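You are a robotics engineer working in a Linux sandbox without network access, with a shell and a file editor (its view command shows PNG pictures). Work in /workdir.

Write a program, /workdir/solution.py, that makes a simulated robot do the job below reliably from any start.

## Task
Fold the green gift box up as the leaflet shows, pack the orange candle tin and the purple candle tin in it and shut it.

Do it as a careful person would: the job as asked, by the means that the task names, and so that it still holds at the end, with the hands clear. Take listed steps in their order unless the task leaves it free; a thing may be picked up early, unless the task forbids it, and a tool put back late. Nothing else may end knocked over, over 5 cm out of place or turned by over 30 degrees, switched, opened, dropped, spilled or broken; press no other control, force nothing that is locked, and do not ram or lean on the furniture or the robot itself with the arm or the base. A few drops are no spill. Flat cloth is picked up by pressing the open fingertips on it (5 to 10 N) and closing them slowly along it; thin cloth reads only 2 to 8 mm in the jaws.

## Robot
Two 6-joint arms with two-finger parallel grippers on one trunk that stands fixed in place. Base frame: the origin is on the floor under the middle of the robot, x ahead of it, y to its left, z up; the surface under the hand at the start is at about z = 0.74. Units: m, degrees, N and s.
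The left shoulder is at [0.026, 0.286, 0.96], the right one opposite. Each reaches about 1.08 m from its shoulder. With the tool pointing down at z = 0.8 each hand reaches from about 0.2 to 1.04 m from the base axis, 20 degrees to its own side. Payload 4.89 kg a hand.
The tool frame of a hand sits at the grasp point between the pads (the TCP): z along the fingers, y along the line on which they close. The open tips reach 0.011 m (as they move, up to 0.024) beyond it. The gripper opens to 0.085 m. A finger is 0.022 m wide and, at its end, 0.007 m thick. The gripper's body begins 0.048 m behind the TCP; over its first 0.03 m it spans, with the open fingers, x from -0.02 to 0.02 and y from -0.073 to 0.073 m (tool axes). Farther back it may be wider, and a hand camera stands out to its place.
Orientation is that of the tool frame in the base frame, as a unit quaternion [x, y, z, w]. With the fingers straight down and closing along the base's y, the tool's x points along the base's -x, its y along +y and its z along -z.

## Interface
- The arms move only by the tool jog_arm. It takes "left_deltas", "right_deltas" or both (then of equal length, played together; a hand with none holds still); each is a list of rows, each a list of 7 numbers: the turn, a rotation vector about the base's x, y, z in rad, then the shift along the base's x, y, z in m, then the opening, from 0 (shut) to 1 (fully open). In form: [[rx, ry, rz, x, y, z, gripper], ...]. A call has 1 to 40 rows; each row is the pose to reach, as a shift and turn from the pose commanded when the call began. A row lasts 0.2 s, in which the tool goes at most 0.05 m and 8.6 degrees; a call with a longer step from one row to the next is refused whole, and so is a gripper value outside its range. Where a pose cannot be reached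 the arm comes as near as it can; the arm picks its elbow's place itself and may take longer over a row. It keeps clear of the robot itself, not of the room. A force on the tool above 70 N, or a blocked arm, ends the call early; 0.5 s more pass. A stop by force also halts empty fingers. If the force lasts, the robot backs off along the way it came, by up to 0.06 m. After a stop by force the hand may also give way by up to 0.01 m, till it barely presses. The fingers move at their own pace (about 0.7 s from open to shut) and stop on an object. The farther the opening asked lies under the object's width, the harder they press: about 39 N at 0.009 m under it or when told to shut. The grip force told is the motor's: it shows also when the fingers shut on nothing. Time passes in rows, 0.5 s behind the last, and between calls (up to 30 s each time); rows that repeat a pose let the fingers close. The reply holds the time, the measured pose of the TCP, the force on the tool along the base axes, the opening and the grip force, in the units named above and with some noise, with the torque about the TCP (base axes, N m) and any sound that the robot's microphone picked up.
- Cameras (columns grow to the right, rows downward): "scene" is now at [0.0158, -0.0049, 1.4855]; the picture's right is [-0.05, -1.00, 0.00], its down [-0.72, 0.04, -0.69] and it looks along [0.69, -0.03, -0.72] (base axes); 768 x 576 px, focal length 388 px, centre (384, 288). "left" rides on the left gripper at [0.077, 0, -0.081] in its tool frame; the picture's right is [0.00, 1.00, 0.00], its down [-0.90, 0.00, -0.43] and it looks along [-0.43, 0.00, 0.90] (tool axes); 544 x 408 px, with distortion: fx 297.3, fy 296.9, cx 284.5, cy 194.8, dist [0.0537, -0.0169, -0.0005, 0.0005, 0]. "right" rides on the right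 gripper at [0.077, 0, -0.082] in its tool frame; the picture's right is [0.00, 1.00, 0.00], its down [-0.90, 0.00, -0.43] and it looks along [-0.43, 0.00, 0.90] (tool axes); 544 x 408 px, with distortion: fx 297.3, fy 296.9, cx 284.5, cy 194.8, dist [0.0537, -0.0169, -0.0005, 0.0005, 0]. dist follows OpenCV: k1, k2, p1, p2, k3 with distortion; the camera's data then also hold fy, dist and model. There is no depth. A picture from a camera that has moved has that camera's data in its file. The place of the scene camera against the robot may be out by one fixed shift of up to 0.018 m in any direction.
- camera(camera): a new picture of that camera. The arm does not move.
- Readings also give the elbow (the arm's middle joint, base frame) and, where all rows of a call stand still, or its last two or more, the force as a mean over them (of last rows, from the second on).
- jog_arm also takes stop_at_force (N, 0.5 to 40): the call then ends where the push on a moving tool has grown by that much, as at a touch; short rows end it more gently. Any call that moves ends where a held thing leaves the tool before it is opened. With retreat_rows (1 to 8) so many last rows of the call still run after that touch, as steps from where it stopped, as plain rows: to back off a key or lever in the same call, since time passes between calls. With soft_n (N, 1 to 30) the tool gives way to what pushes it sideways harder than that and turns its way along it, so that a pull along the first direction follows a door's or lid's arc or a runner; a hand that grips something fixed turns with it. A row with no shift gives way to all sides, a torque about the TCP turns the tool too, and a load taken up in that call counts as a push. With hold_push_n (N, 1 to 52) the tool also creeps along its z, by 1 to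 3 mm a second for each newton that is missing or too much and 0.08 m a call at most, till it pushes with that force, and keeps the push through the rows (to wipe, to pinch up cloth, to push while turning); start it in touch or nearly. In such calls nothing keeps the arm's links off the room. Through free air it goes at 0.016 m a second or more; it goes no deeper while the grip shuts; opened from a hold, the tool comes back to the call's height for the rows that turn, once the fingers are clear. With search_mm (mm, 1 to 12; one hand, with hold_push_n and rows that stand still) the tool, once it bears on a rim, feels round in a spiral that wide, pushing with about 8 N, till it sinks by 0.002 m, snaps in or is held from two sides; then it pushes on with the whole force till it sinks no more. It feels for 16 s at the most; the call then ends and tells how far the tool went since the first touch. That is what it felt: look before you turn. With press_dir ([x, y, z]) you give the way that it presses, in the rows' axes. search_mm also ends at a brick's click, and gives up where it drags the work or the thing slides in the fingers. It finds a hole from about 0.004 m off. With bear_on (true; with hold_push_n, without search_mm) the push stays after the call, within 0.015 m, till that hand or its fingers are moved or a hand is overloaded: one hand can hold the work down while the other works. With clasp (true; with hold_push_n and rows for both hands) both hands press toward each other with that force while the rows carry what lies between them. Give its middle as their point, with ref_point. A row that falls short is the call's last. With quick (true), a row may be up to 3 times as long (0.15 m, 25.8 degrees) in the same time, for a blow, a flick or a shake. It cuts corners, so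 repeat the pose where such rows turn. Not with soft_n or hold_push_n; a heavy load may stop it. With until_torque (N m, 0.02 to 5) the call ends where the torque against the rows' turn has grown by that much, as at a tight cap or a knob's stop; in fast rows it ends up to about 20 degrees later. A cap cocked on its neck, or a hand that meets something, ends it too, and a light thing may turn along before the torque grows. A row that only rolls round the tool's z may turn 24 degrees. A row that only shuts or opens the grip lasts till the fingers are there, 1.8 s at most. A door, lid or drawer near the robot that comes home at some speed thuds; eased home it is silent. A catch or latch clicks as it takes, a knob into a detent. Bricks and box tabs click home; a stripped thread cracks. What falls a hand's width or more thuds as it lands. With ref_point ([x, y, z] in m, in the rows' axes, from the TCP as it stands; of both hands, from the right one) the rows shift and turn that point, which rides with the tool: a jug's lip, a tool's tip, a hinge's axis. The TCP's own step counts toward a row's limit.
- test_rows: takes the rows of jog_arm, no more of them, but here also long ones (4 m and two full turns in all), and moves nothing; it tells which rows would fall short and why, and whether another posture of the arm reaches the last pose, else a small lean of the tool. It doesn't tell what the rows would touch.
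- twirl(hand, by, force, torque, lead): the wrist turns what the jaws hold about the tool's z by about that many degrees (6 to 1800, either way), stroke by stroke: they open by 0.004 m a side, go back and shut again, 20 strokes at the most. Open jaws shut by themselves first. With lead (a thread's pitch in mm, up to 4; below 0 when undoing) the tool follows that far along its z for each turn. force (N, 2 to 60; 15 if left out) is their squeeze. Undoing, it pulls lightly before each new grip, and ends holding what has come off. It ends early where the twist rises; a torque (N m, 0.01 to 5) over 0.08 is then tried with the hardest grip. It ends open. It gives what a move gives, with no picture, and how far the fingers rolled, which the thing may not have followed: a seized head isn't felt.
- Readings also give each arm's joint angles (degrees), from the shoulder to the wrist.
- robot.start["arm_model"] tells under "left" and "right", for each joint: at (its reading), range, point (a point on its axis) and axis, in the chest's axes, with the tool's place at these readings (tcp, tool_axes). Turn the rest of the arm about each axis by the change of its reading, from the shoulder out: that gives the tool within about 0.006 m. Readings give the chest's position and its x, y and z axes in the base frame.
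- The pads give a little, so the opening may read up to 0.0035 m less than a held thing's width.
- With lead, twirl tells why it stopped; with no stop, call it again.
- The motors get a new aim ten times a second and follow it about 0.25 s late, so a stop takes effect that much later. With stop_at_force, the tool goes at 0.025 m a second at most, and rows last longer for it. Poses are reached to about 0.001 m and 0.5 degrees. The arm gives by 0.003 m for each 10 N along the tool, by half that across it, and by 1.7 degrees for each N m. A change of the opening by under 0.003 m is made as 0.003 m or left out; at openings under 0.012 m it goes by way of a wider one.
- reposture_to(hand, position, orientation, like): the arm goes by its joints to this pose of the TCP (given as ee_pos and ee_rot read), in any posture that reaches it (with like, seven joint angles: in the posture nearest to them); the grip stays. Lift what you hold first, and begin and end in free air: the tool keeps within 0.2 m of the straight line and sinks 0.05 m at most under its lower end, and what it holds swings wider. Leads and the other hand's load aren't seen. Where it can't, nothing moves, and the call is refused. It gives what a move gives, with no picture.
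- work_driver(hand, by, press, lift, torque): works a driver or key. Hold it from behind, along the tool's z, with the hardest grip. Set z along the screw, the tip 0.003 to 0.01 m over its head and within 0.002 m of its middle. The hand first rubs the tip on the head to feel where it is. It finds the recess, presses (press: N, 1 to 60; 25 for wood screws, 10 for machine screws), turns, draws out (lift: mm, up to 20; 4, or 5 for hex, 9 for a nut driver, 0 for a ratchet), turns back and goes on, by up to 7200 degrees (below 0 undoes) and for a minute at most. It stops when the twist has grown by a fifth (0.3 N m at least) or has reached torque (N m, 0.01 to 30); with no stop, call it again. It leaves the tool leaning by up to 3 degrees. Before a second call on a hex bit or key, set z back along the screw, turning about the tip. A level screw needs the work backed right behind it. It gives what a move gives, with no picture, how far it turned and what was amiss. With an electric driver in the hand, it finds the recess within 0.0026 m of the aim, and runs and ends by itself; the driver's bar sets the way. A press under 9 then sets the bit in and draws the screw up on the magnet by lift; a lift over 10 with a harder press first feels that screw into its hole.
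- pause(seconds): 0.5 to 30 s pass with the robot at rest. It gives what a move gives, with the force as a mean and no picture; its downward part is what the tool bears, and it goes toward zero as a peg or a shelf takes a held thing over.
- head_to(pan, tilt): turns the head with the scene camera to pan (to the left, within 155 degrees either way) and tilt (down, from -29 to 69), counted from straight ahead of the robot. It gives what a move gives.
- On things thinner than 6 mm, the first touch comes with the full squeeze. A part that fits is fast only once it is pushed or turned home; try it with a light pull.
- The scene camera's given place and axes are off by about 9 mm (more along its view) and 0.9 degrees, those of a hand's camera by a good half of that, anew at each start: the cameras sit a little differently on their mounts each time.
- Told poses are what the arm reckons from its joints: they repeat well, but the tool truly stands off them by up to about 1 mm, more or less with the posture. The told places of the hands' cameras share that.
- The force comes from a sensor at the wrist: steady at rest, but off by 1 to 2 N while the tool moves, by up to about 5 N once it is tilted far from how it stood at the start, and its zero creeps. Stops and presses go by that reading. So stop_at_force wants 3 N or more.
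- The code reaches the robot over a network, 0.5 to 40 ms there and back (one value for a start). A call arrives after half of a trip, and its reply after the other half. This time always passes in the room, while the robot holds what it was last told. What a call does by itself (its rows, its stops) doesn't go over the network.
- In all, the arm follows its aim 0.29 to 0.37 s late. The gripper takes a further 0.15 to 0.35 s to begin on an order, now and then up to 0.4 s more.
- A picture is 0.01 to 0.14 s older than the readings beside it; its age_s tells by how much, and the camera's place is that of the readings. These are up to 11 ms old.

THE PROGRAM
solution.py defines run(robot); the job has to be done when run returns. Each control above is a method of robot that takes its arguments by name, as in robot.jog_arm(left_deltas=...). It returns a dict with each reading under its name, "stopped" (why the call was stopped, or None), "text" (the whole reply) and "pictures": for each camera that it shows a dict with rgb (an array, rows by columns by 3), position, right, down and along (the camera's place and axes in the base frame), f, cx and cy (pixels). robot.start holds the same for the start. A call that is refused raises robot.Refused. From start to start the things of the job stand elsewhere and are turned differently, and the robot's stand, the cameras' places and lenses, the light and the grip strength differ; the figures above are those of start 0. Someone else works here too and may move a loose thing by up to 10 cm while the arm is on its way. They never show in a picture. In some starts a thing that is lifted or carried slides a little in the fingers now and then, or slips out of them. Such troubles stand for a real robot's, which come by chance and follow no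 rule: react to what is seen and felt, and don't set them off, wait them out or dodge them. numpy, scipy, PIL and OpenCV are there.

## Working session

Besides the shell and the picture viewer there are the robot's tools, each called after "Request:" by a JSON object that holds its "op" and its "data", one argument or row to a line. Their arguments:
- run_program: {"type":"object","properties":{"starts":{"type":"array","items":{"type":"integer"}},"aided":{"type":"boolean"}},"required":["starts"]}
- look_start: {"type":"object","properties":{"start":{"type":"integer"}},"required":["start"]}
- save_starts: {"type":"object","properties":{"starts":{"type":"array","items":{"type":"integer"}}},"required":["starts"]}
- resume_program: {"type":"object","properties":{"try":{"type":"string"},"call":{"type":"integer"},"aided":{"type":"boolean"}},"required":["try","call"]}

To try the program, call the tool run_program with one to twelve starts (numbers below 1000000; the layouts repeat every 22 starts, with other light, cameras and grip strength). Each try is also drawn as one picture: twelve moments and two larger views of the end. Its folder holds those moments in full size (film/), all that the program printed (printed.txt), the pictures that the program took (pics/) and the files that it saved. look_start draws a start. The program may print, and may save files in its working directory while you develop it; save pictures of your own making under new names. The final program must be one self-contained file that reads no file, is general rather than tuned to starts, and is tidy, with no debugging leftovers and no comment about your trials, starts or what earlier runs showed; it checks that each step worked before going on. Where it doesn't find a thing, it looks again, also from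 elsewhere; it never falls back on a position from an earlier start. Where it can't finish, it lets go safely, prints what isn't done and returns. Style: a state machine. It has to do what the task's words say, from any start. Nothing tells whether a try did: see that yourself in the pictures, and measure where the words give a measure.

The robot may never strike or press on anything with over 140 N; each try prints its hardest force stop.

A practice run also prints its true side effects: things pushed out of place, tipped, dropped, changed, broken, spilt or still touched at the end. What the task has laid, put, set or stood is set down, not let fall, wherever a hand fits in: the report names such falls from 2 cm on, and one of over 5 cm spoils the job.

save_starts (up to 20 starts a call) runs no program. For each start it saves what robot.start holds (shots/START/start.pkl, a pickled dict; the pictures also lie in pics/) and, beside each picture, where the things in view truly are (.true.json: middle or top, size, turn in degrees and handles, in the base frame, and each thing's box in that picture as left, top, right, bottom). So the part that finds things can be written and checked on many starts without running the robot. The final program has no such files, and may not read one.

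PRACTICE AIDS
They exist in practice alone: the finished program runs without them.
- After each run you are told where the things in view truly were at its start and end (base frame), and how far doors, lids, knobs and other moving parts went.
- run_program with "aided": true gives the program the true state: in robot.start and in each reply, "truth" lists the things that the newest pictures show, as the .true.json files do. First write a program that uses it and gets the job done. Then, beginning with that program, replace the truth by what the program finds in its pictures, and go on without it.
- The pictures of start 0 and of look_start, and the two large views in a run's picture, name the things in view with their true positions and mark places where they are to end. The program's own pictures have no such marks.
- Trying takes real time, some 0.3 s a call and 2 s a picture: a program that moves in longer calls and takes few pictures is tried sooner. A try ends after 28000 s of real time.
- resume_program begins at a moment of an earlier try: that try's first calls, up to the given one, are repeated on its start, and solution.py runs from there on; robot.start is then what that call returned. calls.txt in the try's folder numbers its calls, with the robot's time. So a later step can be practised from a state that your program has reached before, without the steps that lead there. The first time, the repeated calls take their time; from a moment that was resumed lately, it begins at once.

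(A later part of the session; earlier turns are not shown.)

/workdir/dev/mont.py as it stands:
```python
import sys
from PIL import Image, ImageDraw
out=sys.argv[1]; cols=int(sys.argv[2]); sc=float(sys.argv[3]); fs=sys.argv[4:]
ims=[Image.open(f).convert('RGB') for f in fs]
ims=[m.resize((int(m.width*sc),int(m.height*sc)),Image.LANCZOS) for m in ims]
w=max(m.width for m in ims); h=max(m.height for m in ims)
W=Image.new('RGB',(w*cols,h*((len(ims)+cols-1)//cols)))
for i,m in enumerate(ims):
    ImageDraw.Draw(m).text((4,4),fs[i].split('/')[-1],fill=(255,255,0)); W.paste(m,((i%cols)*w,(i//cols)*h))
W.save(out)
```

```bash
cd /workdir && cat src/f_main.py
```

```text
# ------------------------------------------------------------------ the job

class State(Enum):
    SURVEY = 'finding the blank and the tins'
    PLACE = "sliding the blank to the table's edge"
    FRONT = 'folding the front wall'
    BACK = 'folding the back wall'
    EARS = 'folding the ears in'
    SIDES = 'rolling the side walls over the ears'
    PACK = 'packing the tins'
    WINGS = "folding the lid's wings"
    TUCK = 'folding the tuck flap'
    SHUT = 'shutting the lid'
    DONE = 'nothing'


LEAST = {'front': 78, 'back': 62, 'frontear': 72, 'backear': 56, 'wing': 72, 'tuck': 48, 'lid': 84}
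TRIES = 10
ROLL_PLANE = -14.0
PRESS_SPOTS = np.array([(-190, 12, 0), (190, 12, 0), (-122, 15, 0), (122, 15, 0), (0, -88, 0), (0, 200, 0)], float)


def side_wall(s):
    return [name + SIDE[s] for name in ('outer', 'top', 'inner')]


class Job(Bench):
    """The state machine. Each state does what is left of its step, checks it, and names the next state."""

    def __init__(self, robot):
        super().__init__(robot)
        self.failures = (Trouble, robot.Refused)
        self.presses = Counter()
        self.locked = set()

    def run(self, state=State.SURVEY):
        handlers = {State.SURVEY: self.survey, State.PLACE: self.place_blank, State.FRONT: self.fold_front,
                    State.BACK: self.fold_back, State.EARS: self.fold_ears, State.SIDES: self.fold_sides,
                    State.PACK: self.pack, State.WINGS: self.fold_wings, State.TUCK: self.fold_tuck,
                    State.SHUT: self.shut}
        tries, upset = Counter(), False
        while state is not State.DONE and tries[state] < TRIES:
            tries[state] += 1
            try:
                if upset:
                    self.recover(state)
                upset = False
                self.note(state.name)
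                state = handlers[state]()
            except self.failures as trouble:
                print(f'While {state.value}: {trouble}.')
                self.note_trouble(trouble)
                upset = True
        if state is State.DONE:
            print('The box is folded, packed and shut.')
        else:
            self.give_up(state)

    def recover(self, state):
        """Lets go, looks at everything, and puts the tins and the box back where the state can work on them."""
        self.let_go()
        if state is not State.SURVEY:
            self.stand_back()
        if state in (State.FRONT, State.BACK, State.EARS, State.SIDES):
            self.clear_tins([])
        if state in (State.SIDES, State.PACK, State.WINGS, State.TUCK, State.SHUT) and not self.stands_at(self.work_pose, 2):
            self.hold_front(-1, self.work_pose)
            self.stand_back()

    def give_up(self, state):
        try:
            self.let_go()
            for hand in HANDS if self.box else ():
                self.retire(hand)
        except self.failures as trouble:
            print(f'While letting go: {trouble}.')
        states = list(State)
        print('Not done: ' + ', '.join(s.value for s in states[states.index(state):-1]) + '.')

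    # Where the box stands for the front wall, for the back wall, and for all that follows.

    @property
    def front_pose(self):
        return self.place(56, -50, -100)

    @property
    def back_pose(self):
        return self.place(97, -85, 28)

    @property
    def work_pose(self):
        return self.place(np.clip(665 - self.room.edge[0, 3], 75, 120), 0, -90)

    def survey(self):
        """Finds the blank, sets the cameras right by its known outline, and maps the table."""
        arms, eyes, room = self.arms, self.eyes, self.room
        for hand in HANDS:
            room.travel(hand, frame((430, 480 * OUTWARD[hand], TABLE + 320), -Z, -X), OPEN)
        for pan in (0, 30, -30):
            arms.turn_head(pan, 46)
            scene = eyes.view('scene')
            room.box = find_blank(scene)
            if room.box:
                break
        else:
            raise Trouble('the blank is not in view')
        middle, views = card_points(room.box).mean(0), []
        for hand in HANDS:
            eye = vec(min(middle[0] - 60, 680), middle[1] + 60 * OUTWARD[hand], TABLE + 400)
            for roll in (-135, -45, 45, 120):
                poses = [watch_pose(eye + back * vec(-1, OUTWARD[hand], -0.3), middle, roll * OUTWARD[hand]) for back in range(0, 200, 20)]
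                for T in [T for T in poses if room.clearance(hand, T, OPEN) > 15][:1]:
                    room.travel(hand, T, OPEN)
                    views.append(eyes.view(hand))
            self.retire(hand)
            views.append(eyes.view(hand))
        room.box, found = eyes.calibrate(find_blank(views[0]) or room.box, views + [scene])
        self.note_survey(views + [scene], found)
        if found < 0.8:
            raise Trouble('the pictures of the blank do not agree')
        room.edge = find_edge(scene)
        if room.edge is None:
            raise Trouble("the table's edge is not in view")
        for colour in TIN_HUES:
            if not self.spot_tin(colour, [scene] + views):
                self.seek_tin(colour)
        self.table = TableMap(scene, room.edge, room.box, self.tins.values())
        return State.PLACE

    def place_blank(self):
        """Clears the tins out of the blank's way and slides it till its front wall overhangs the table."""
        for _ in range(5):
            if self.stands_at(self.front_pose):
                self.clear_tins([])
                return State.FRONT
            way, grips = self.plan_stroke(self.front_pose)
            self.clear_tins(way)
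            self.slide(way, grips)
        raise Trouble('the blank does not follow the hands')

    def plan_stroke(self, goal):
        """The blank's way to a pose, or as much of it as two hands can do at once, and where they press on it."""
        start, edge, room = self.box.pose, self.room.edge, self.room
        turning = wrap(yaw_of(goal) - yaw_of(start))
        outline = np.vstack([outline_points(name)[0][::3] for name in PANELS])

        def press(hand, spot, way):
            inside = min(apply(inv(edge) @ B, spot)[0] for B in way)
            out = OUTWARD[hand] * way[2][1, :3]
            grips = [tip_pose(spot + HALF * Z, -Z, turn(Z, a)[:3, :3] @ out) for a in (0, -60, 60)]
            scores = [room.score(hand, [(raised(B @ G, 20), None) for B in way], 0) for G in grips]
            return min(max(scores), inside - 20), grips[int(np.argmax(np.minimum(scores, 20)))]
        options = []
        for part, bulge in [(p, b) for p in (1, 0.7, 0.5, 0.3) for b in (0, -50, 50, 100)]:
            way = [shift(start[:3, 3] + t * (goal[:3, 3] - start[:3, 3]) + 4 * t * (1 - t) * bulge * edge[:3, 0])
                   @ turn(Z, yaw_of(start) + t * turning) for t in np.linspace(0, part, 9)]
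            free = [self.table.room(apply(B, outline)).min() for B in way]
            presses = [[(spot, *press(hand, spot, way[::2])) for spot in PRESS_SPOTS] for hand in HANDS]
            for (a, left_margin, L), (b, right_margin, R) in product(*presses):
                span, margin = np.linalg.norm(a - b), min(12, left_margin, right_margin, min(free) - min(25, free[0]) + 12)
                if span > 220 and margin > -15:
                    apart = min(gap(body_balls('left', B @ L, 0), body_balls('right', B @ R, 0)) for B in way[::4])
                    options.append((2 * min(margin, apart - 40) + 25 * part + span / 100 - abs(bulge) / 40, way, {'left': L, 'right': R}))
            if any(score > 25 + 25 * part for score, _, _ in options):
                break
        return best_of(options, lambda o: o[0], 0, 'sliding the blank')[1:]

    def slide(self, way, grips):
        """Both hands press their shut fingertips on the blank and draw it along."""
        arms = self.arms

        def both(poses, sunk, **pace):
            arms.play({h: tool_path(arms.aim[h], [(raised(B @ grips[h], -sunk[h]), 0) for B in poses], **pace) for h in HANDS})
        for hand in HANDS:
            self.room.travel(hand, raised(way[0] @ grips[hand], 60), 0)
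        self.look()
        if self.stands_at(way[0]) and not self.tins_in_way(self.swept(way)):
            both([self.box.pose], dict.fromkeys(HANDS, -8), step=25)
            both([self.box.pose] * 3, dict.fromkeys(HANDS, 3), step=3)
            sunk = {h: 3 + np.clip((12 - arms.force(h)[2]) / 3, -3, 4) for h in HANDS}
            self.note('touch', *HANDS)
            length = max(np.linalg.norm((way[-1] @ G - way[0] @ G)[:3, 3]) for G in grips.values())
            fine = [blend(A, B, t) for A, B in zip(way, way[1:]) for t in steps(0, 1, 60 / (length + 1))]
            both([self.box.pose] + fine + way[-1:], sunk)
            self.room.box = self.box.changed(way[-1])
            self.note('slid', *HANDS)
            both(way[-1:], dict.fromkeys(HANDS, -40), step=15)
        self.stand_back()

    def swept(self, way):
        """Points that the blank passes on its way, or the card and the hands in later steps."""
        flat = Box(self.front_pose)
        boxes = [flat.changed(B) for B in way] + carried(flat, self.back_pose) + carried(flat.changed(self.back_pose), self.work_pose)
        return np.vstack([card_points(b)[::2] for b in boxes] + [apply(self.work_pose, [(u, 0, 0) for u in range(-320, 321, 20)])])

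    def tins_in_way(self, swept):
        return [c for c, place in self.tins.items() if cdist([place], swept[:, :2]).min() < TIN_RADIUS + 25]

    def clear_tins(self, way):
        """Parks each tin that stands where the blank or a hand will pass, or too far off to be packed."""
        swept = self.swept(way)
        for colour in TIN_HUES:
            if colour not in self.tins:
                self.seek_tin(colour)
        for colour in sorted(self.tins, key=lambda c: abs(self.tins[c][1])):
            if colour in self.tins_in_way(swept) or self.packing_grip(colour, self.tins[colour], 4)[0] < 5:
                self.park(colour, swept)

    def packing_grip(self, colour, place, lean):
        """Margin, hand and grip for taking a tin with the lean that it is packed with."""
        hand = 'left' if place[1] > 0 else 'right'
        options = [(min(self.grip_margin(hand, colour, place, tin_grip(lean, yaw_of(self.work_pose) + more)), 12) - abs(more) / 30, more)
                   for more in (0, -30, 30, -60, 60)]
        margin, more = max(options)
        return margin, hand, tin_grip(lean, yaw_of(self.work_pose) + more)

    def park(self, colour, swept):
        """Moves a tin to the nearest free place from which it can be packed."""
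        arms, start = self.arms, self.tins[colour]
        others = [place for c, place in self.tins.items() if c != colour]
        spots = np.array([apply(self.room.edge, (x, y, 0))[:2] for x in range(70, 340, 15) for y in range(-480, 481, 15)])
        free = np.minimum(self.table.room(spots) - 60, cdist(spots, swept[:, :2]).min(1) - TIN_RADIUS - 40)
        if others:
            free = np.minimum(free, cdist(spots, others).min(1) - 120)
        cost = np.linalg.norm(spots - start, axis=1) - 30 * np.minimum(free, 0)
        goal = next((p for p in spots[np.argsort(cost)[:120]] if self.packing_grip(colour, p, 4)[0] > 8), None)
        if goal is None:
            raise Trouble(f'no free place for the {colour} tin')
        options = [(hand, G, lean) for hand in HANDS for lean in (10, 25, 40) for yaw in range(-150, -29, 30)
                   for G in both_ways(tin_grip(lean, yaw))]
        hand, G, _ = best_of(options, lambda o: min(12, *(self.grip_margin(o[0], colour, p, o[1]) for p in (start, goal))) - o[2] / 15,
                             -3, f'moving the {colour} tin')
        self.take_tin(hand, colour, G)
        on_way = tin_balls(np.linspace(start, goal, 12), 15)
        lift = 15 if self.box.clearance(on_way) > 6 and (not others or gap(on_way, tin_balls(others)) > 25) else 100
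        T, width = arms.aim[hand]
        down = shift((*goal, TABLE)) @ G
        arms.move(hand, [(raised(T, lift), width), (raised(down, lift), width)], step=20)
        self.set_down(hand, down, OPEN)
        self.lift_off(hand, 60)
        self.spot_tin(colour, [self.eyes.view(hand)])
        self.retire(hand)

    def fold_front(self):
        """The left hand takes the overhanging front wall and creases it against the table."""
        if self.angle('front') > LEAST['front']:
            return State.BACK
        if self.angle('front') < 35 and not self.stands_at(self.front_pose):
            return State.PLACE
        hand, begin, pose = 'left', max(13, self.angle('front')), self.place(68, -20, -54)
        way = [self.box.changed(front=begin)] + carried(self.box.changed(front=72), pose, 3)
        way += [way[-1].changed(front=a) for a in (100, 125, 148)] + carried(way[-1].changed(front=88), self.back_pose, 4)
        G = best_of(both_ways(wall_grip(-30, 0, 42)), lambda G: self.room.score(hand, [(held(b, 'front', G)[0], None) for b in way]),
                    what='folding the front wall')
        self.pinch(hand, 'front', G, 50, 38, front=begin)
        self.carry(hand, pose, 72)
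        self.crease(hand, 'front', 148, lift=2)
        self.room.box = self.box.changed(frontearL=-9, frontearR=-9)
        return State.BACK

    def fold_back(self):
        """With the box turned so that its left back ear overhangs, the left hand creases the back wall by that ear."""
        hand, name = 'left', 'backearL'
        if self.angle('back') > LEAST['back']:
            return State.EARS
        if not self.stands_at(self.back_pose):
            self.hold_front(-1, self.back_pose)
            self.stand_back()
        if self.angle('front') < LEAST['front']:
            return State.FRONT
        box, begin = self.box, max(12, self.angle('back'))
        G = best_of(both_ways(ear_grip('back', -1, 47, 21, 30)), lambda G: self.room.score(
            hand, [(held(box.changed(back=a), name, G)[0], None) for a in (begin, 60, 100, 135)]), -5, 'folding the back wall')
        self.pinch(hand, name, G, 50, 52, back=begin)
        self.crease(hand, 'back', 135, lift=1)
        self.unpinch(hand, back=45)
        self.stand_back()
        return State.BACK

    def fold_ears(self):
        """On each side in turn one hand creases the ears, while the other holds the front wall."""
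        for s in (1, -1):
            ears = {wall: wall + 'ear' + SIDE[s] for wall in ('back', 'front')}
            todo = [wall for wall, name in ears.items() if self.angle(name) < LEAST[wall + 'ear']]
            if todo:
                self.hold_front(-s, self.work_pose)
                for wall in todo:
                    self.look()
                    leans, most = ((30, 35, 42), 124) if wall == 'back' else ((15, 25), 140)
                    self.fold_flap(HAND_OF[s], ears[wall], [ear_grip(wall, s, lean) for lean in leans], most)
                self.stand_back()
                if any(self.angle(name) < LEAST[wall + 'ear'] for wall, name in ears.items()):
                    return State.EARS
        return State.SIDES

    def fold_sides(self):
        """One hand holds the back wall upright by the lid while the other rolls a side wall over the ears."""
        for s in (1, -1):
            if s not in self.locked:
                self.hold_lid(-s)
                self.guide(HAND_OF[-s], [self.box.changed(back=92, lid=0)], step=10, turn_step=4)
                self.look()
                outer, top, inner = (self.angle(name) for name in side_wall(s))
                clicks = self.arms.clicks
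                if outer < 80 or top + inner < 160:
                    if outer < 25:
                        self.press_ear(s)
                    self.raise_side(s, outer, top + inner)
                    self.roll_side(s)
                else:
                    T, width = self.astride(s, (97, 27), (67, 27))
                    self.room.travel(HAND_OF[s], raised(T, 70), width)
                    self.arms.move(HAND_OF[s], [(T, width)], step=10)
                self.presses[s] += self.lock_side(s)
                self.stand_back()
                if self.angle('outer' + SIDE[s]) < 80 or self.arms.clicks == clicks and self.presses[s] < 3:
                    return State.SIDES
                self.locked.add(s)
        return State.PACK

    def beside(self, s, point, direction):
        """Pose of the shut fingertips at a point (out, up) of the plane in which side wall s is rolled."""
        return self.box.pose @ tip_pose((s * point[0], ROLL_PLANE, point[1]), (s * direction[0], 0, direction[1]), -Y)

    def astride(self, s, outer, inner):
        """(pose, opening) with the ends of the two pads at these points of that plane."""
        T, width = jaws(*(vec(s * p[0], ROLL_PLANE, p[1]) for p in (outer, inner)), -Y)
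        return self.box.pose @ T, width

    def press_ear(self, s):
        """A back ear that stands out would wedge the rising side wall."""
        self.overbend(HAND_OF[s], 'backear' + SIDE[s], (s * 120, 94, -11.5), (-s * sin(20), sin(23), -cos(23)), -Y, 148)

    def raise_side(self, s, outer, fold):
        """Noses a side wall up. The other hand tips the box to let the fingers under a wall that lies flat."""
        arms, hand, holder, B = self.arms, HAND_OF[s], HAND_OF[-s], self.box.pose
        upright = arms.aim[holder][0]

        def nose(r, a, elevation=30):
            p = vec(88.3, 0) + r * vec(cos(a), sin(a)) + HALF * vec(sin(a), -cos(a)) + 7 * vec(sin(elevation), -cos(elevation))
            return self.beside(s, p, -vec(cos(elevation), sin(elevation))), 0
        if fold > 40:
            way = [nose(50, a) for a in np.linspace(max(24, outer - 12), 90, 6)]
        else:
            way = [nose(118, 8, 40), nose(118, 17, 40), nose(115, 30, 36), nose(105, 50), nose(80, 70), nose(60, 85), nose(50, 90)]
        if outer < 35:
            arms.move(holder, [(B @ turn(Y, -s * 10, (-s * 88.3, 0, 0)) @ inv(B) @ upright, 0)], step=10, turn_step=4)
        self.room.travel(hand, shift(45 * s * B[:3, 0]) @ way[0][0], 0)
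        arms.move(hand, way[:2], step=12)
        arms.move(holder, [(raised(upright, -1.5), 0)], step=10, turn_step=4)
        arms.move(hand, way[2:], step=10)
        self.note('up', hand)

    def roll_side(self, s):
        """One finger stays behind the outer wall while the other goes over it and rolls the inner wall down."""
        def on_inner(fold, d):
            top = min(90, 0.72 * fold)
            return (vec(88.3, 67) + 6.8 * vec(-sin(top), cos(top)) + d * vec(-sin(fold), cos(fold))
                    + HALF * vec(cos(fold), sin(fold)))
        way = [((90, 45), vec(90, 45) + w * vec(-sin(30), cos(30))) for w in (20, 45, 71)]
        way += [((90, z), on_inner(fold, 45)) for fold, z in ((67, 45), (90, 45), (112, 42))]
        way += [((90, on_inner(fold, 43)[1]), on_inner(fold, 43)) for fold in (135, 150)]
        self.arms.move(HAND_OF[s], [self.astride(s, *pads) for pads in way for _ in range(3)], step=8, turn_step=6)
        self.note('150', HAND_OF[s])

    def lock_side(self, s):
        """Squeezes the double wall shut, rocking the tabs free where they drag, and presses them home from its top.

        Returns whether the wall could be squeezed shut.
        """
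        arms, hand = self.arms, HAND_OF[s]
        arms.move(hand, [self.astride(s, (90, z), (90 - w, z)) for w, z in ((24, 28), (19, 28), (14, 27), (10, 27)) for _ in range(4)])
        arms.grip(hand, 3)
        self.note('squeezed', hand)
        T = arms.aim[hand][0]
        for _ in range(3):
            if arms.width(hand) > 12:
                rocked = self.astride(s, (90, 26), (80, 28.4))[0]
                arms.move(hand, [(rocked, 3)] * 3 + [(T, 3)], turn_step=3)
                self.note('rocked', hand)
        squeezed = arms.width(hand) < 12
        self.room.box = self.box.changed(**dict.fromkeys(side_wall(s) + ['frontear' + SIDE[s], 'backear' + SIDE[s]], 90))
        arms.grip(hand, 24)
        over = self.beside(s, (84.5, 80), (0, -1))
        arms.move(hand, [(raised(over, 8), 24)], step=20)
        arms.grip(hand, 0)
        arms.move(hand, [(raised(over, -26), 0)], step=3, stop_at_force=22)
        self.note('pressed', hand)
        arms.move(hand, [(raised(over, 20), 0)])
        return squeezed

    def pack(self):
        """The first tin is set down in the middle and pushed aside, which leaves room for the second."""
        for colour in TIN_HUES:
            if colour not in self.tins:
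                self.seek_tin(colour)
        packed = [self.in_box(colour) for colour in self.tins if self.in_box(colour)]
        if len(packed) == len(TIN_HUES):
            return State.WINGS
        colour = max((c for c in self.tins if not self.in_box(c)), key=lambda c: self.tins[c][1])
        margin, hand, G = self.packing_grip(colour, self.tins[colour], 4 if packed else 15)
        if margin < 0:
            self.park(colour, card_points(self.box))
        elif packed and abs(packed[0][0]) < 35:
            self.push_aside(*packed[0])
        else:
            s = -np.sign(packed[0][0]) if packed else -OUTWARD[hand]
            inside = shift((s * 16, -8, HALF)) @ tin_grip(4, 27 * s) if packed else shift((s * 13, 9, HALF)) @ tin_grip(15, 0)
            self.take_tin(hand, colour, G)
            self.lift_off(hand, 110)
            self.approach(hand, lambda box: raised(box.pose @ inside, 110), self.arms.aim[hand][1])
            self.set_down(hand, self.box.pose @ inside, 60)
            self.lift_off(hand, 85)
            self.spot_tin(colour, [self.eyes.view(hand)])
        self.stand_back()
        return State.PACK

    def push_aside(self, u, v):
        """Shut fingers push the tin at (u, v) toward the nearer side wall, while the other hand steadies the box."""
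        s = 1 if u > 0 else -1
        hand, tilt = HAND_OF[s], tin_grip(15, 0)
        self.steady(-s)
        behind, v = max(abs(u) - 41, -37), np.clip(v, -12, 12)
        push = [self.box.pose @ tip_pose((s * out, v, z), tilt[:3, 2], tilt[:3, 0])
                for out, z in ((behind, 90), (behind, 30), (behind, 9), (7, 9), (-3, 12), (-3, 90))]
        self.room.travel(hand, push[0], 0)
        self.arms.move(hand, [(push[1], 0)], step=15)
        if self.arms.move(hand, [(push[2], 0)], step=5, stop_at_force=10):
            raise Trouble('there is no room behind the tin')
        self.arms.move(hand, [(T, 0) for T in push[3:]], step=10)
        self.lift_off(OTHER[hand])

    def fold_wings(self):
        """A wing has to rest square to the lid, or it catches on the top of the side wall."""
        for s in (-1, 1):
            name = 'wing' + SIDE[s]
            if self.angle(name) < LEAST['wing']:
                self.hold_tuck(-s)
                self.fold_flap(HAND_OF[s], name, [back_grip(s, 113, 182, lean) for lean in (50, 55)], 140)
                self.overbend(HAND_OF[s], name, (s * 122, 178, -8.5), (-s * 0.5, 0.7, -0.5), -Z, 153)
                self.stand_back()
                if self.angle(name) < LEAST['wing']:
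                    return State.WINGS
        return State.TUCK

    def fold_tuck(self):
        if self.angle('tuck') < LEAST['tuck']:
            self.steady(-1)
            self.fold_flap('right', 'tuck', [back_grip(1, 15, 252, lean) for lean in (0, 15)], 110)
            self.lift_off('left')
            self.stand_back()
        return State.SHUT if self.angle('tuck') > LEAST['tuck'] else State.TUCK

    def shut(self):
        """Takes the lid's front edge between the fingers, squeezes the tuck in and lowers it into the box."""
        arms, hand = self.arms, 'right'
        upright = 90 - self.angle('back')
        if self.angle('lid') - upright > LEAST['lid'] and self.angle('tuck') > 70:
            return State.DONE
        self.steady(-1)
        if self.angle('lid') > 25 and self.angle('lid') + self.angle('tuck') < 150:
            self.reopen()
            return State.TUCK
        box = self.box
        B, ajar, tuck = box.pose, box.angles['lid'] - upright, box.angles['tuck']

        def points(lid, tuck, back=33):
            F = box.changed(np.eye(4), lid=lid + upright, tuck=tuck).frames
            return apply(F['lid'], (0, 225.5 - back, -HALF)), apply(F['tuck'], (0, 225.5 + 33, -HALF))

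        def pushing(lid, tilt, width, back=33):
            a = points(lid, tuck, back)[0]
            return B @ jaws(a, a - width * vec(0, cos(tilt), sin(tilt)), X)[0], width

        def squeezing(lid, tuck):
            T, width = jaws(*points(lid, tuck), X)
            return B @ T, width
        if ajar < 46:
            way = [pushing(lid, tilt, 84, back) for lid, tilt, back in (
                (-8, -10, 15), (0, -10, 15), (12, -12, 15), (24, -15, 15), (35, -20, 16), (46, -24, 20)) if lid > ajar - 16]
            way += [pushing(46, -24, 84)]
            way += 3 * [squeezing(46, tuck)]
            way += [squeezing(*fold) for fold in ((46, 70), (46, 85), (46, 97), (47, 108), (50, 118), (56, 120), (64, 116))
                    for _ in range(5) if fold[1] > tuck]
            way += [pushing(66, 20, 50)] * 4 + [pushing(68, 5, 55)] * 2
        else:
            way = [pushing(ajar - 8, -10, 55)]
        self.room.travel(hand, raised(way[0][0], 60), way[0][1])
        arms.move(hand, way[:1], step=20)
        self.room.box = box.changed(lid=max(ajar, 40))
        arms.move(hand, way[1:] + [pushing(78, -10, 55), pushing(86, -18, 55)], step=6, turn_step=4)
        self.note('down', hand)
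        arms.move(hand, [pushing(99, -18, 55)], step=3, stop_at_force=8)
        self.note('home', hand)
        self.room.box = box.changed(lid=90 + upright, tuck=90, wingL=90, wingR=90)
        arms.pause(15)
        arms.move(hand, [(raised(arms.aim[hand][0], 30), 55)], step=3)
        self.lift_off('left')
        self.stand_back()
        return State.SHUT

    def reopen(self):
        """The tuck can only be squeezed in against the lid's spring, so a lid that stayed ajar is bent open again."""
        hand, lid = 'right', self.angle('lid')
        lifted = min(self.angle('tuck'), 76 - lid)
        way = [self.box.changed(lid=a, tuck=b) for a, b in np.linspace((lid, lifted), (-35, 60), 14)]
        G = best_of(both_ways(back_grip(1, 15, 256, 0)), lambda G: self.room.score(
            hand, [held(b, 'tuck', G) for b in way], skip=('tuck',), other=self.room.balls('left')), -5, 'opening the lid')
        self.pinch(hand, 'tuck', G, OPEN, 50, tuck=lifted)
        self.guide(hand, way)
        self.arms.pause(12)
        self.note('reopened', hand)
        self.guide(hand, [self.box.changed(lid=a) for a in steps(-35, 0)])
        self.unpinch(hand)
        self.lift_off('left')
        self.stand_back()
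```

```bash
cd /workdir && cat dev/looks.py; ls runs/069_start890/pics | head -50; ls; ls shots | head -50; ls runs | tail -30
```

```text
import sys,pickle,json,glob,os,time; sys.path.insert(0,'/workdir')
from solution import *
from PIL import Image
@lru_cache(None)
def index(d):
    calls=[int(l.split()[0]) for l in open(d+'/calls.txt') if 'camera' in l]
    files=sorted(glob.glob(d+'/pics/*.png'),key=lambda f:int(os.path.basename(f).split('_')[0]))
    return dict(zip(calls[::-1],[f[:-4] for f in files[::-1]]))
def pic(d,call,cam):
    f=index(d)[call]; assert f.endswith(cam); p=json.load(open(f+'.json')); p['rgb']=np.array(Image.open(f+'.png').convert('RGB')); return p
def looks(run,mounts=None):
    """yields (call, views, guess, doubts, truth, held)"""
    d=glob.glob(f'/workdir/runs/{run}*')[0]; L=pickle.load(open(d+'/log.pkl','rb')); off=None
    for r in L:
        if r[0]=='survey': mounts=r[3]; off=0
        if r[0]=='state' and mounts is None and r[1]!='SURVEY': mounts=pickle.loads(r[3])[6]
        if r[0]=='look':
            yield r[1][-1][1],(lambda r=r: [View(c,pic(d,n,c),b.astype(float),mounts) for c,n,b in r[1]]),Box(*r[2]),r[3],r[4],r[5]
def truths(run):
    """true boxes, with unseen creases filled from the printed notes"""
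    import re
    d=glob.glob(f'/workdir/runs/{run}*')[0]; out={}
    for call,vs,guess,doubts,tr,held in looks(run):
        yield call,vs,guess,doubts,(true_box(tr,guess) if tr else None),held
def draw(views,box,name,zoom=3,others=()):
    tiles=[]
    for v in views:
        px=v.project(card_points(box)); c=(px.min(0)+px.max(0))/2; h=int(max(np.ptp(px,axis=0).max()/2+15,60)); z=500/(2*h)
        M=np.array([[z,0,250-z*c[0]],[0,z,250-z*c[1]]]); im=cv2.warpAffine(np.clip(v.rgb*1.3,0,255).astype(np.uint8),M,(500,500),flags=cv2.INTER_CUBIC)
        for b,col in ((box,(255,0,0)),*[(o,(255,255,0)) for o in others]):
            _,p,_=contour(b,v)
            for q in v.project(p): cv2.circle(im,tuple(int(x) for x in M@[*q,1]),1,col,-1)
        tiles.append(im)
    Image.fromarray(np.hstack(tiles)).save(name)
000_left.json
000_left.png
000_right.json
000_right.png
000_scene.json
000_scene.png
005_scene.json
005_scene.png
008_left.json
008_left.png
010_left.json
010_left.png
013_left.json
013_left.png
015_left.json
015_left.png
018_left.json
018_left.png
020_right.json
020_right.png
023_right.json
023_right.png
025_right.json
025_right.png
028_right.json
028_right.png
030_right.json
030_right.png
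035_scene.json
035_scene.png
038_left.json
038_left.png
040_left.json
040_left.png
043_left.json
043_left.png
045_left.json
045_left.png
048_left.json
048_left.png
050_right.json
050_right.png
053_right.json
053_right.png
055_right.json
055_right.png
058_right.json
058_right.png
060_right.json
060_right.png
dev
mk.sh
mkfinal.py
pics
runs
shots
solution.py
src
start0
0
1
10
11
12
13
14
15
16
17
18
19
2
20
21
22
23
24
25
26
27
28
29
3
30
31
32
33
34
35
36
37
38
39
4
5
6
7
8
9
058_start0
059_start0
059_start2
059_start5
060_start0
061_start1
061_start13
061_start16
061_start3
061_start5
061_start9
062_start440
062_start442
062_start444
062_start446
062_start447
062_start448
063_start440
063_start446
064_start440
065_start440
066_start446
067_start446
068_start440
069_start886
069_start890
069_start891
069_start892
069_start894
069_start895
```

```bash
cd /workdir && cat > dev/wb.py <<'EOF'
import sys,glob,json,numpy as np,cv2
from PIL import Image
def stats(f):
    rgb=cv2.GaussianBlur(np.asarray(Image.open(f).convert('RGB'),np.float32),(0,0),0.6)
    pale=rgb[(rgb.min(2)>90)&(rgb.min(2)>0.72*rgb.max(2))&(rgb.max(2)<250)]
    br=rgb[rgb.min(2)>0.8*np.percentile(rgb.min(2),90)]
    return len(pale),np.median(pale,0) if len(pale) else None,np.median(br,0),(rgb.max(2)>=250).mean()
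for f in sys.argv[1:]:
    n,w,b,c=stats(f); print(f[-32:],n,None if w is None else w.round(),b.round(),(b/b[1]).round(2),'clip %.2f'%c)
EOF
python3 dev/wb.py runs/069_start890/pics/0[0-3]*.png; ls shots/0 shots/0/pics
```

```text
s/069_start890/pics/000_left.png 68727 [149. 137. 125.] [153. 140. 128.] [1.09 1.   0.92] clip 0.00
/069_start890/pics/000_right.png 161 [144. 120. 112.] [187. 146. 117.] [1.28 1.   0.8 ] clip 0.00
/069_start890/pics/000_scene.png 148253 [140. 129. 112.] [218. 198. 179.] [1.1 1.  0.9] clip 0.01
/069_start890/pics/005_scene.png 142343 [142. 130. 117.] [220. 200. 179.] [1.1  1.   0.89] clip 0.02
s/069_start890/pics/008_left.png 111829 [188. 173. 160.] [195. 180. 166.] [1.09 1.   0.92] clip 0.00
s/069_start890/pics/010_left.png 114122 [184. 169. 155.] [189. 173. 159.] [1.09 1.   0.92] clip 0.00
s/069_start890/pics/013_left.png 92431 [171. 157. 145.] [179. 164. 152.] [1.09 1.   0.92] clip 0.00
s/069_start890/pics/015_left.png 115784 [160. 147. 135.] [167. 154. 141.] [1.09 1.   0.92] clip 0.00
s/069_start890/pics/018_left.png 78446 [152. 140. 129.] [154. 141. 130.] [1.09 1.   0.92] clip 0.00
/069_start890/pics/020_right.png 0 None [184. 145. 117.] [1.27 1.   0.81] clip 0.00
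/069_start890/pics/023_right.png 0 None [173. 136. 109.] [1.27 1.   0.81] clip 0.00
/069_start890/pics/025_right.png 0 None [185. 145. 117.] [1.27 1.   0.81] clip 0.00
/069_start890/pics/028_right.png 2 [126.  98.  92.] [185. 145. 117.] [1.28 1.   0.81] clip 0.00
/069_start890/pics/030_right.png 0 None [194. 152. 123.] [1.28 1.   0.81] clip 0.00
/069_start890/pics/035_scene.png 144324 [142. 131. 117.] [222. 202. 181.] [1.1  1.   0.89] clip 0.02
s/069_start890/pics/038_left.png 113926 [186. 171. 158.] [193. 178. 165.] [1.09 1.   0.92] clip 0.00
shots/0:
pics
start.pkl

shots/0/pics:
000_left.json
000_left.png
000_left.true.json
000_right.json
000_right.png
000_right.true.json
000_scene.json
000_scene.png
000_scene.true.json
```

Request:
{"op": "save_starts", "data": {
  "starts": [2000,2001,2002,2003,2004,2005,2006,2007,2008,2009,2010,2011,2012,2013,2014,2015,2016,2017,2018,2019]
}}

```text
shots/2000: start.pkl, pics/000_scene.true.json, pics/000_right.true.json, pics/000_left.true.json
shots/2001: start.pkl, pics/000_scene.true.json, pics/000_right.true.json, pics/000_left.true.json
shots/2002: start.pkl, pics/000_scene.true.json, pics/000_right.true.json, pics/000_left.true.json
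shots/2003: start.pkl, pics/000_scene.true.json, pics/000_right.true.json, pics/000_left.true.json
shots/2004: start.pkl, pics/000_scene.true.json, pics/000_right.true.json, pics/000_left.true.json
shots/2005: start.pkl, pics/000_scene.true.json, pics/000_right.true.json, pics/000_left.true.json
shots/2006: start.pkl, pics/000_scene.true.json, pics/000_right.true.json, pics/000_left.true.json
shots/2007: start.pkl, pics/000_scene.true.json, pics/000_right.true.json, pics/000_left.true.json
shots/2008: start.pkl, pics/000_scene.true.json, pics/000_right.true.json, pics/000_left.true.json
shots/2009: start.pkl, pics/000_scene.true.json, pics/000_right.true.json, pics/000_left.true.json
shots/2010: start.pkl, pics/000_scene.true.json, pics/000_right.true.json, pics/000_left.true.json
shots/2011: start.pkl, pics/000_scene.true.json, pics/000_right.true.json, pics/000_left.true.json
shots/2012: start.pkl, pics/000_scene.true.json, pics/000_right.true.json, pics/000_left.true.json
shots/2013: start.pkl, pics/000_scene.true.json, pics/000_right.true.json, pics/000_left.true.json
shots/2014: start.pkl, pics/000_scene.true.json, pics/000_right.true.json, pics/000_left.true.json
shots/2015: start.pkl, pics/000_scene.true.json, pics/000_right.true.json, pics/000_left.true.json
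shots/2016: start.pkl, pics/000_scene.true.json, pics/000_right.true.json, pics/000_left.true.json
shots/2017: start.pkl, pics/000_scene.true.json, pics/000_right.true.json, pics/000_left.true.json
shots/2018: start.pkl, pics/000_scene.true.json, pics/000_right.true.json, pics/000_left.true.json
shots/2019: start.pkl, pics/000_scene.true.json, pics/000_right.true.json, pics/000_left.true.json
```

Request:
{"op": "save_starts", "data": {
  "starts": [2020,2021,2022,2023,2024,2025,2026,2027,2028,2029,2030,2031,2032,2033,2034,2035,2036,2037,2038,2039]
}}

```text
shots/2020: start.pkl, pics/000_scene.true.json, pics/000_right.true.json, pics/000_left.true.json
shots/2021: start.pkl, pics/000_scene.true.json, pics/000_right.true.json, pics/000_left.true.json
shots/2022: start.pkl, pics/000_scene.true.json, pics/000_right.true.json, pics/000_left.true.json
shots/2023: start.pkl, pics/000_scene.true.json, pics/000_right.true.json, pics/000_left.true.json
shots/2024: start.pkl, pics/000_scene.true.json, pics/000_right.true.json, pics/000_left.true.json
shots/2025: start.pkl, pics/000_scene.true.json, pics/000_right.true.json, pics/000_left.true.json
shots/2026: start.pkl, pics/000_scene.true.json, pics/000_right.true.json, pics/000_left.true.json
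shots/2027: start.pkl, pics/000_scene.true.json, pics/000_right.true.json, pics/000_left.true.json
shots/2028: start.pkl, pics/000_scene.true.json, pics/000_right.true.json, pics/000_left.true.json
shots/2029: start.pkl, pics/000_scene.true.json, pics/000_right.true.json, pics/000_left.true.json
shots/2030: start.pkl, pics/000_scene.true.json, pics/000_right.true.json, pics/000_left.true.json
shots/2031: start.pkl, pics/000_scene.true.json, pics/000_right.true.json, pics/000_left.true.json
shots/2032: start.pkl, pics/000_scene.true.json, pics/000_right.true.json, pics/000_left.true.json
shots/2033: start.pkl, pics/000_scene.true.json, pics/000_right.true.json, pics/000_left.true.json
shots/2034: start.pkl, pics/000_scene.true.json, pics/000_right.true.json, pics/000_left.true.json
shots/2035: start.pkl, pics/000_scene.true.json, pics/000_right.true.json, pics/000_left.true.json
shots/2036: start.pkl, pics/000_scene.true.json, pics/000_right.true.json, pics/000_left.true.json
shots/2037: start.pkl, pics/000_scene.true.json, pics/000_right.true.json, pics/000_left.true.json
shots/2038: start.pkl, pics/000_scene.true.json, pics/000_right.true.json, pics/000_left.true.json
shots/2039: start.pkl, pics/000_scene.true.json, pics/000_right.true.json, pics/000_left.true.json
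```

Request:
{"op": "save_starts", "data": {
  "starts": [2040,2041,2042,2043,2044,2045,2046,2047,2048,2049,2050,2051,2052,2053,2054,2055,2056,2057,2058,2059]
}}

```text
shots/2040: start.pkl, pics/000_scene.true.json, pics/000_right.true.json, pics/000_left.true.json
shots/2041: start.pkl, pics/000_scene.true.json, pics/000_right.true.json, pics/000_left.true.json
shots/2042: start.pkl, pics/000_scene.true.json, pics/000_right.true.json, pics/000_left.true.json
shots/2043: start.pkl, pics/000_scene.true.json, pics/000_right.true.json, pics/000_left.true.json
shots/2044: start.pkl, pics/000_scene.true.json, pics/000_right.true.json, pics/000_left.true.json
shots/2045: start.pkl, pics/000_scene.true.json, pics/000_right.true.json, pics/000_left.true.json
shots/2046: start.pkl, pics/000_scene.true.json, pics/000_right.true.json, pics/000_left.true.json
shots/2047: start.pkl, pics/000_scene.true.json, pics/000_right.true.json, pics/000_left.true.json
shots/2048: start.pkl, pics/000_scene.true.json, pics/000_right.true.json, pics/000_left.true.json
shots/2049: start.pkl, pics/000_scene.true.json, pics/000_right.true.json, pics/000_left.true.json
shots/2050: start.pkl, pics/000_scene.true.json, pics/000_right.true.json, pics/000_left.true.json
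shots/2051: start.pkl, pics/000_scene.true.json, pics/000_right.true.json, pics/000_left.true.json
shots/2052: start.pkl, pics/000_scene.true.json, pics/000_right.true.json, pics/000_left.true.json
shots/2053: start.pkl, pics/000_scene.true.json, pics/000_right.true.json, pics/000_left.true.json
shots/2054: start.pkl, pics/000_scene.true.json, pics/000_right.true.json, pics/000_left.true.json
shots/2055: start.pkl, pics/000_scene.true.json, pics/000_right.true.json, pics/000_left.true.json
shots/2056: start.pkl, pics/000_scene.true.json, pics/000_right.true.json, pics/000_left.true.json
shots/2057: start.pkl, pics/000_scene.true.json, pics/000_right.true.json, pics/000_left.true.json
shots/2058: start.pkl, pics/000_scene.true.json, pics/000_right.true.json, pics/000_left.true.json
shots/2059: start.pkl, pics/000_scene.true.json, pics/000_right.true.json, pics/000_left.true.json
```

```bash
cd /workdir && cat > dev/wb2.py <<'EOF'
import sys,glob,json,numpy as np,cv2
from PIL import Image
rows=[]
for d in sorted(glob.glob('shots/*')):
    for cam in ('scene','left','right'):
        f=f'{d}/pics/000_{cam}.png'
        raw=np.asarray(Image.open(f).convert('RGB'),np.float32)
        rgb=cv2.GaussianBlur(raw,(0,0),0.6)
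        pale=rgb[(rgb.min(2)>90)&(rgb.min(2)>0.72*rgb.max(2))&(rgb.max(2)<250)]
        m=rgb.min(2)>0.8*np.percentile(rgb.min(2),90)
        b=np.median(rgb[m],0)
        noise=1.48*np.median(np.abs((raw-cv2.GaussianBlur(raw,(0,0),2))[m]))
        rows.append((d[6:],cam,len(pale),*b,b[0]/b[1],b[2]/b[1],(rgb.max(2)>=250)[m].mean(),noise))
for cam in ('scene','left','right'):
    R=[r for r in rows if r[1]==cam]; A=np.array([r[2:] for r in R],float)
    print(cam,'npale r g b r/g b/g clip noise'); print(np.percentile(A,[0,5,50,95,100],axis=0).round(2))
    for k,name in ((2,'g'),(4,'r/g'),(5,'b/g'),(6,'clip'),(7,'noise')):
        o=np.argsort(A[:,k]); print(name,'low',[R[i][0] for i in o[:3]],'high',[R[i][0] for i in o[-3:]])
    print('few pale',[(r[0],r[2]) for r in R if r[2]<8000])
EOF
python3 -c "
import numpy; numpy.set_printoptions(suppress=True,linewidth=150); exec(open('dev/wb2.py').read())"
```

```text
scene npale r g b r/g b/g clip noise
[[ 87199.      137.15    145.63    134.16      0.94      0.88      0.        1.35]
 [121520.9     178.88    171.72    155.58      0.98      0.89      0.        1.74]
 [151291.      204.7     195.83    180.42      1.04      0.92      0.02      2.67]
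 [177689.6     235.18    223.99    209.79      1.08      0.96      0.32      4.  ]
 [204872.      246.12    236.18    221.89      1.1       0.98      0.48      4.49]]
g low ['38', '9', '2049'] high ['27', '17', '2007']
r/g low ['38', '2031', '2030'] high ['2053', '2047', '2034']
b/g low ['2047', '2053', '2056'] high ['2014', '2036', '34']
clip low ['20', '2048', '2049'] high ['2005', '2055', '2007']
noise low ['38', '35', '2037'] high ['2002', '2004', '2027']
few pale []
left npale r g b r/g b/g clip noise
[[ 22689.      100.44     97.35     89.65      0.86      0.74      0.        0.76]
 [ 33049.4     131.39    127.31    115.81      1.        0.87      0.        0.87]
 [ 73460.5     178.04    166.13    149.3       1.06      0.9       0.        1.47]
 [101050.55    207.1     195.59    180.75      1.1       0.94      0.15      2.64]
 [108276.      237.46    223.3     200.67      1.13      0.95      0.32      2.91]]
g low ['33', '2035', '11'] high ['2015', '26', '2050']
r/g low ['2013', '2012', '29'] high ['22', '2024', '2014']
b/g low ['2012', '2013', '2041'] high ['2031', '34', '2021']
clip low ['0', '1', '10'] high ['2040', '2012', '2050']
noise low ['2043', '2047', '2005'] high ['28', '25', '11']
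few pale []
right npale r g b r/g b/g clip noise
[[ 28118.      165.31    158.2     141.57      0.99      0.86      0.        0.68]
 [ 44830.25    178.6     167.09    149.51      1.02      0.87      0.        0.82]
 [ 96536.      200.62    187.1     169.01      1.06      0.9       0.        1.27]
 [147075.5     240.04    227.62    208.62      1.11      0.94      0.11      2.43]
 [164282.      254.44    254.28    238.03      1.13      0.95      0.72      2.69]]
g low ['2018', '2012', '2028'] high ['2008', '2051', '2050']
r/g low ['2057', '2050', '2052'] high ['2012', '20', '2010']
b/g low ['2010', '2041', '23'] high ['2057', '2026', '2034']
clip low ['0', '1', '13'] high ['35', '2008', '2050']
noise low ['2050', '2058', '2035'] high ['2017', '24', '2038']
few pale []
```

```bash
cd /workdir && python3 dev/mont.py pics/extremes.png 4 0.7 shots/2050/pics/000_right.png shots/2050/pics/000_left.png shots/2012/pics/000_left.png shots/2013/pics/000_left.png shots/33/pics/000_left.png shots/2008/pics/000_right.png shots/2007/pics/000_scene.png shots/2050/pics/000_scene.png; python3 dev/wb.py shots/2012/pics/000_*.png shots/2013/pics/000_*.png shots/2050/pics/000_*.png shots/33/pics/000_*.png
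```

```text
shots/2012/pics/000_left.png 27611 [131. 116. 102.] [147. 158. 116.] [0.93 1.   0.74] clip 0.05
shots/2012/pics/000_right.png 89319 [178. 158. 141.] [179. 159. 142.] [1.12 1.   0.89] clip 0.00
shots/2012/pics/000_scene.png 153120 [135. 132. 116.] [189. 180. 163.] [1.05 1.   0.9 ] clip 0.01
shots/2013/pics/000_left.png 37111 [192. 178. 164.] [134. 156. 116.] [0.86 1.   0.75] clip 0.00
shots/2013/pics/000_right.png 92586 [194. 181. 161.] [195. 182. 162.] [1.07 1.   0.89] clip 0.00
shots/2013/pics/000_scene.png 153514 [142. 139. 122.] [228. 224. 207.] [1.02 1.   0.93] clip 0.01
shots/2050/pics/000_left.png 64564 [216. 204. 183.] [237. 223. 201.] [1.06 1.   0.9 ] clip 0.08
shots/2050/pics/000_right.png 68493 [205. 203. 187.] [254. 254. 238.] [1.   1.   0.94] clip 0.33
shots/2050/pics/000_scene.png 168710 [137. 136. 121.] [210. 215. 204.] [0.97 1.   0.95] clip 0.04
shots/33/pics/000_left.png 23816 [194. 184. 169.] [100.  97.  90.] [1.03 1.   0.92] clip 0.00
shots/33/pics/000_right.png 128094 [184. 174. 158.] [187. 177. 160.] [1.06 1.   0.91] clip 0.00
shots/33/pics/000_scene.png 145745 [126. 122. 111.] [198. 191. 183.] [1.03 1.   0.96] clip 0.00
```

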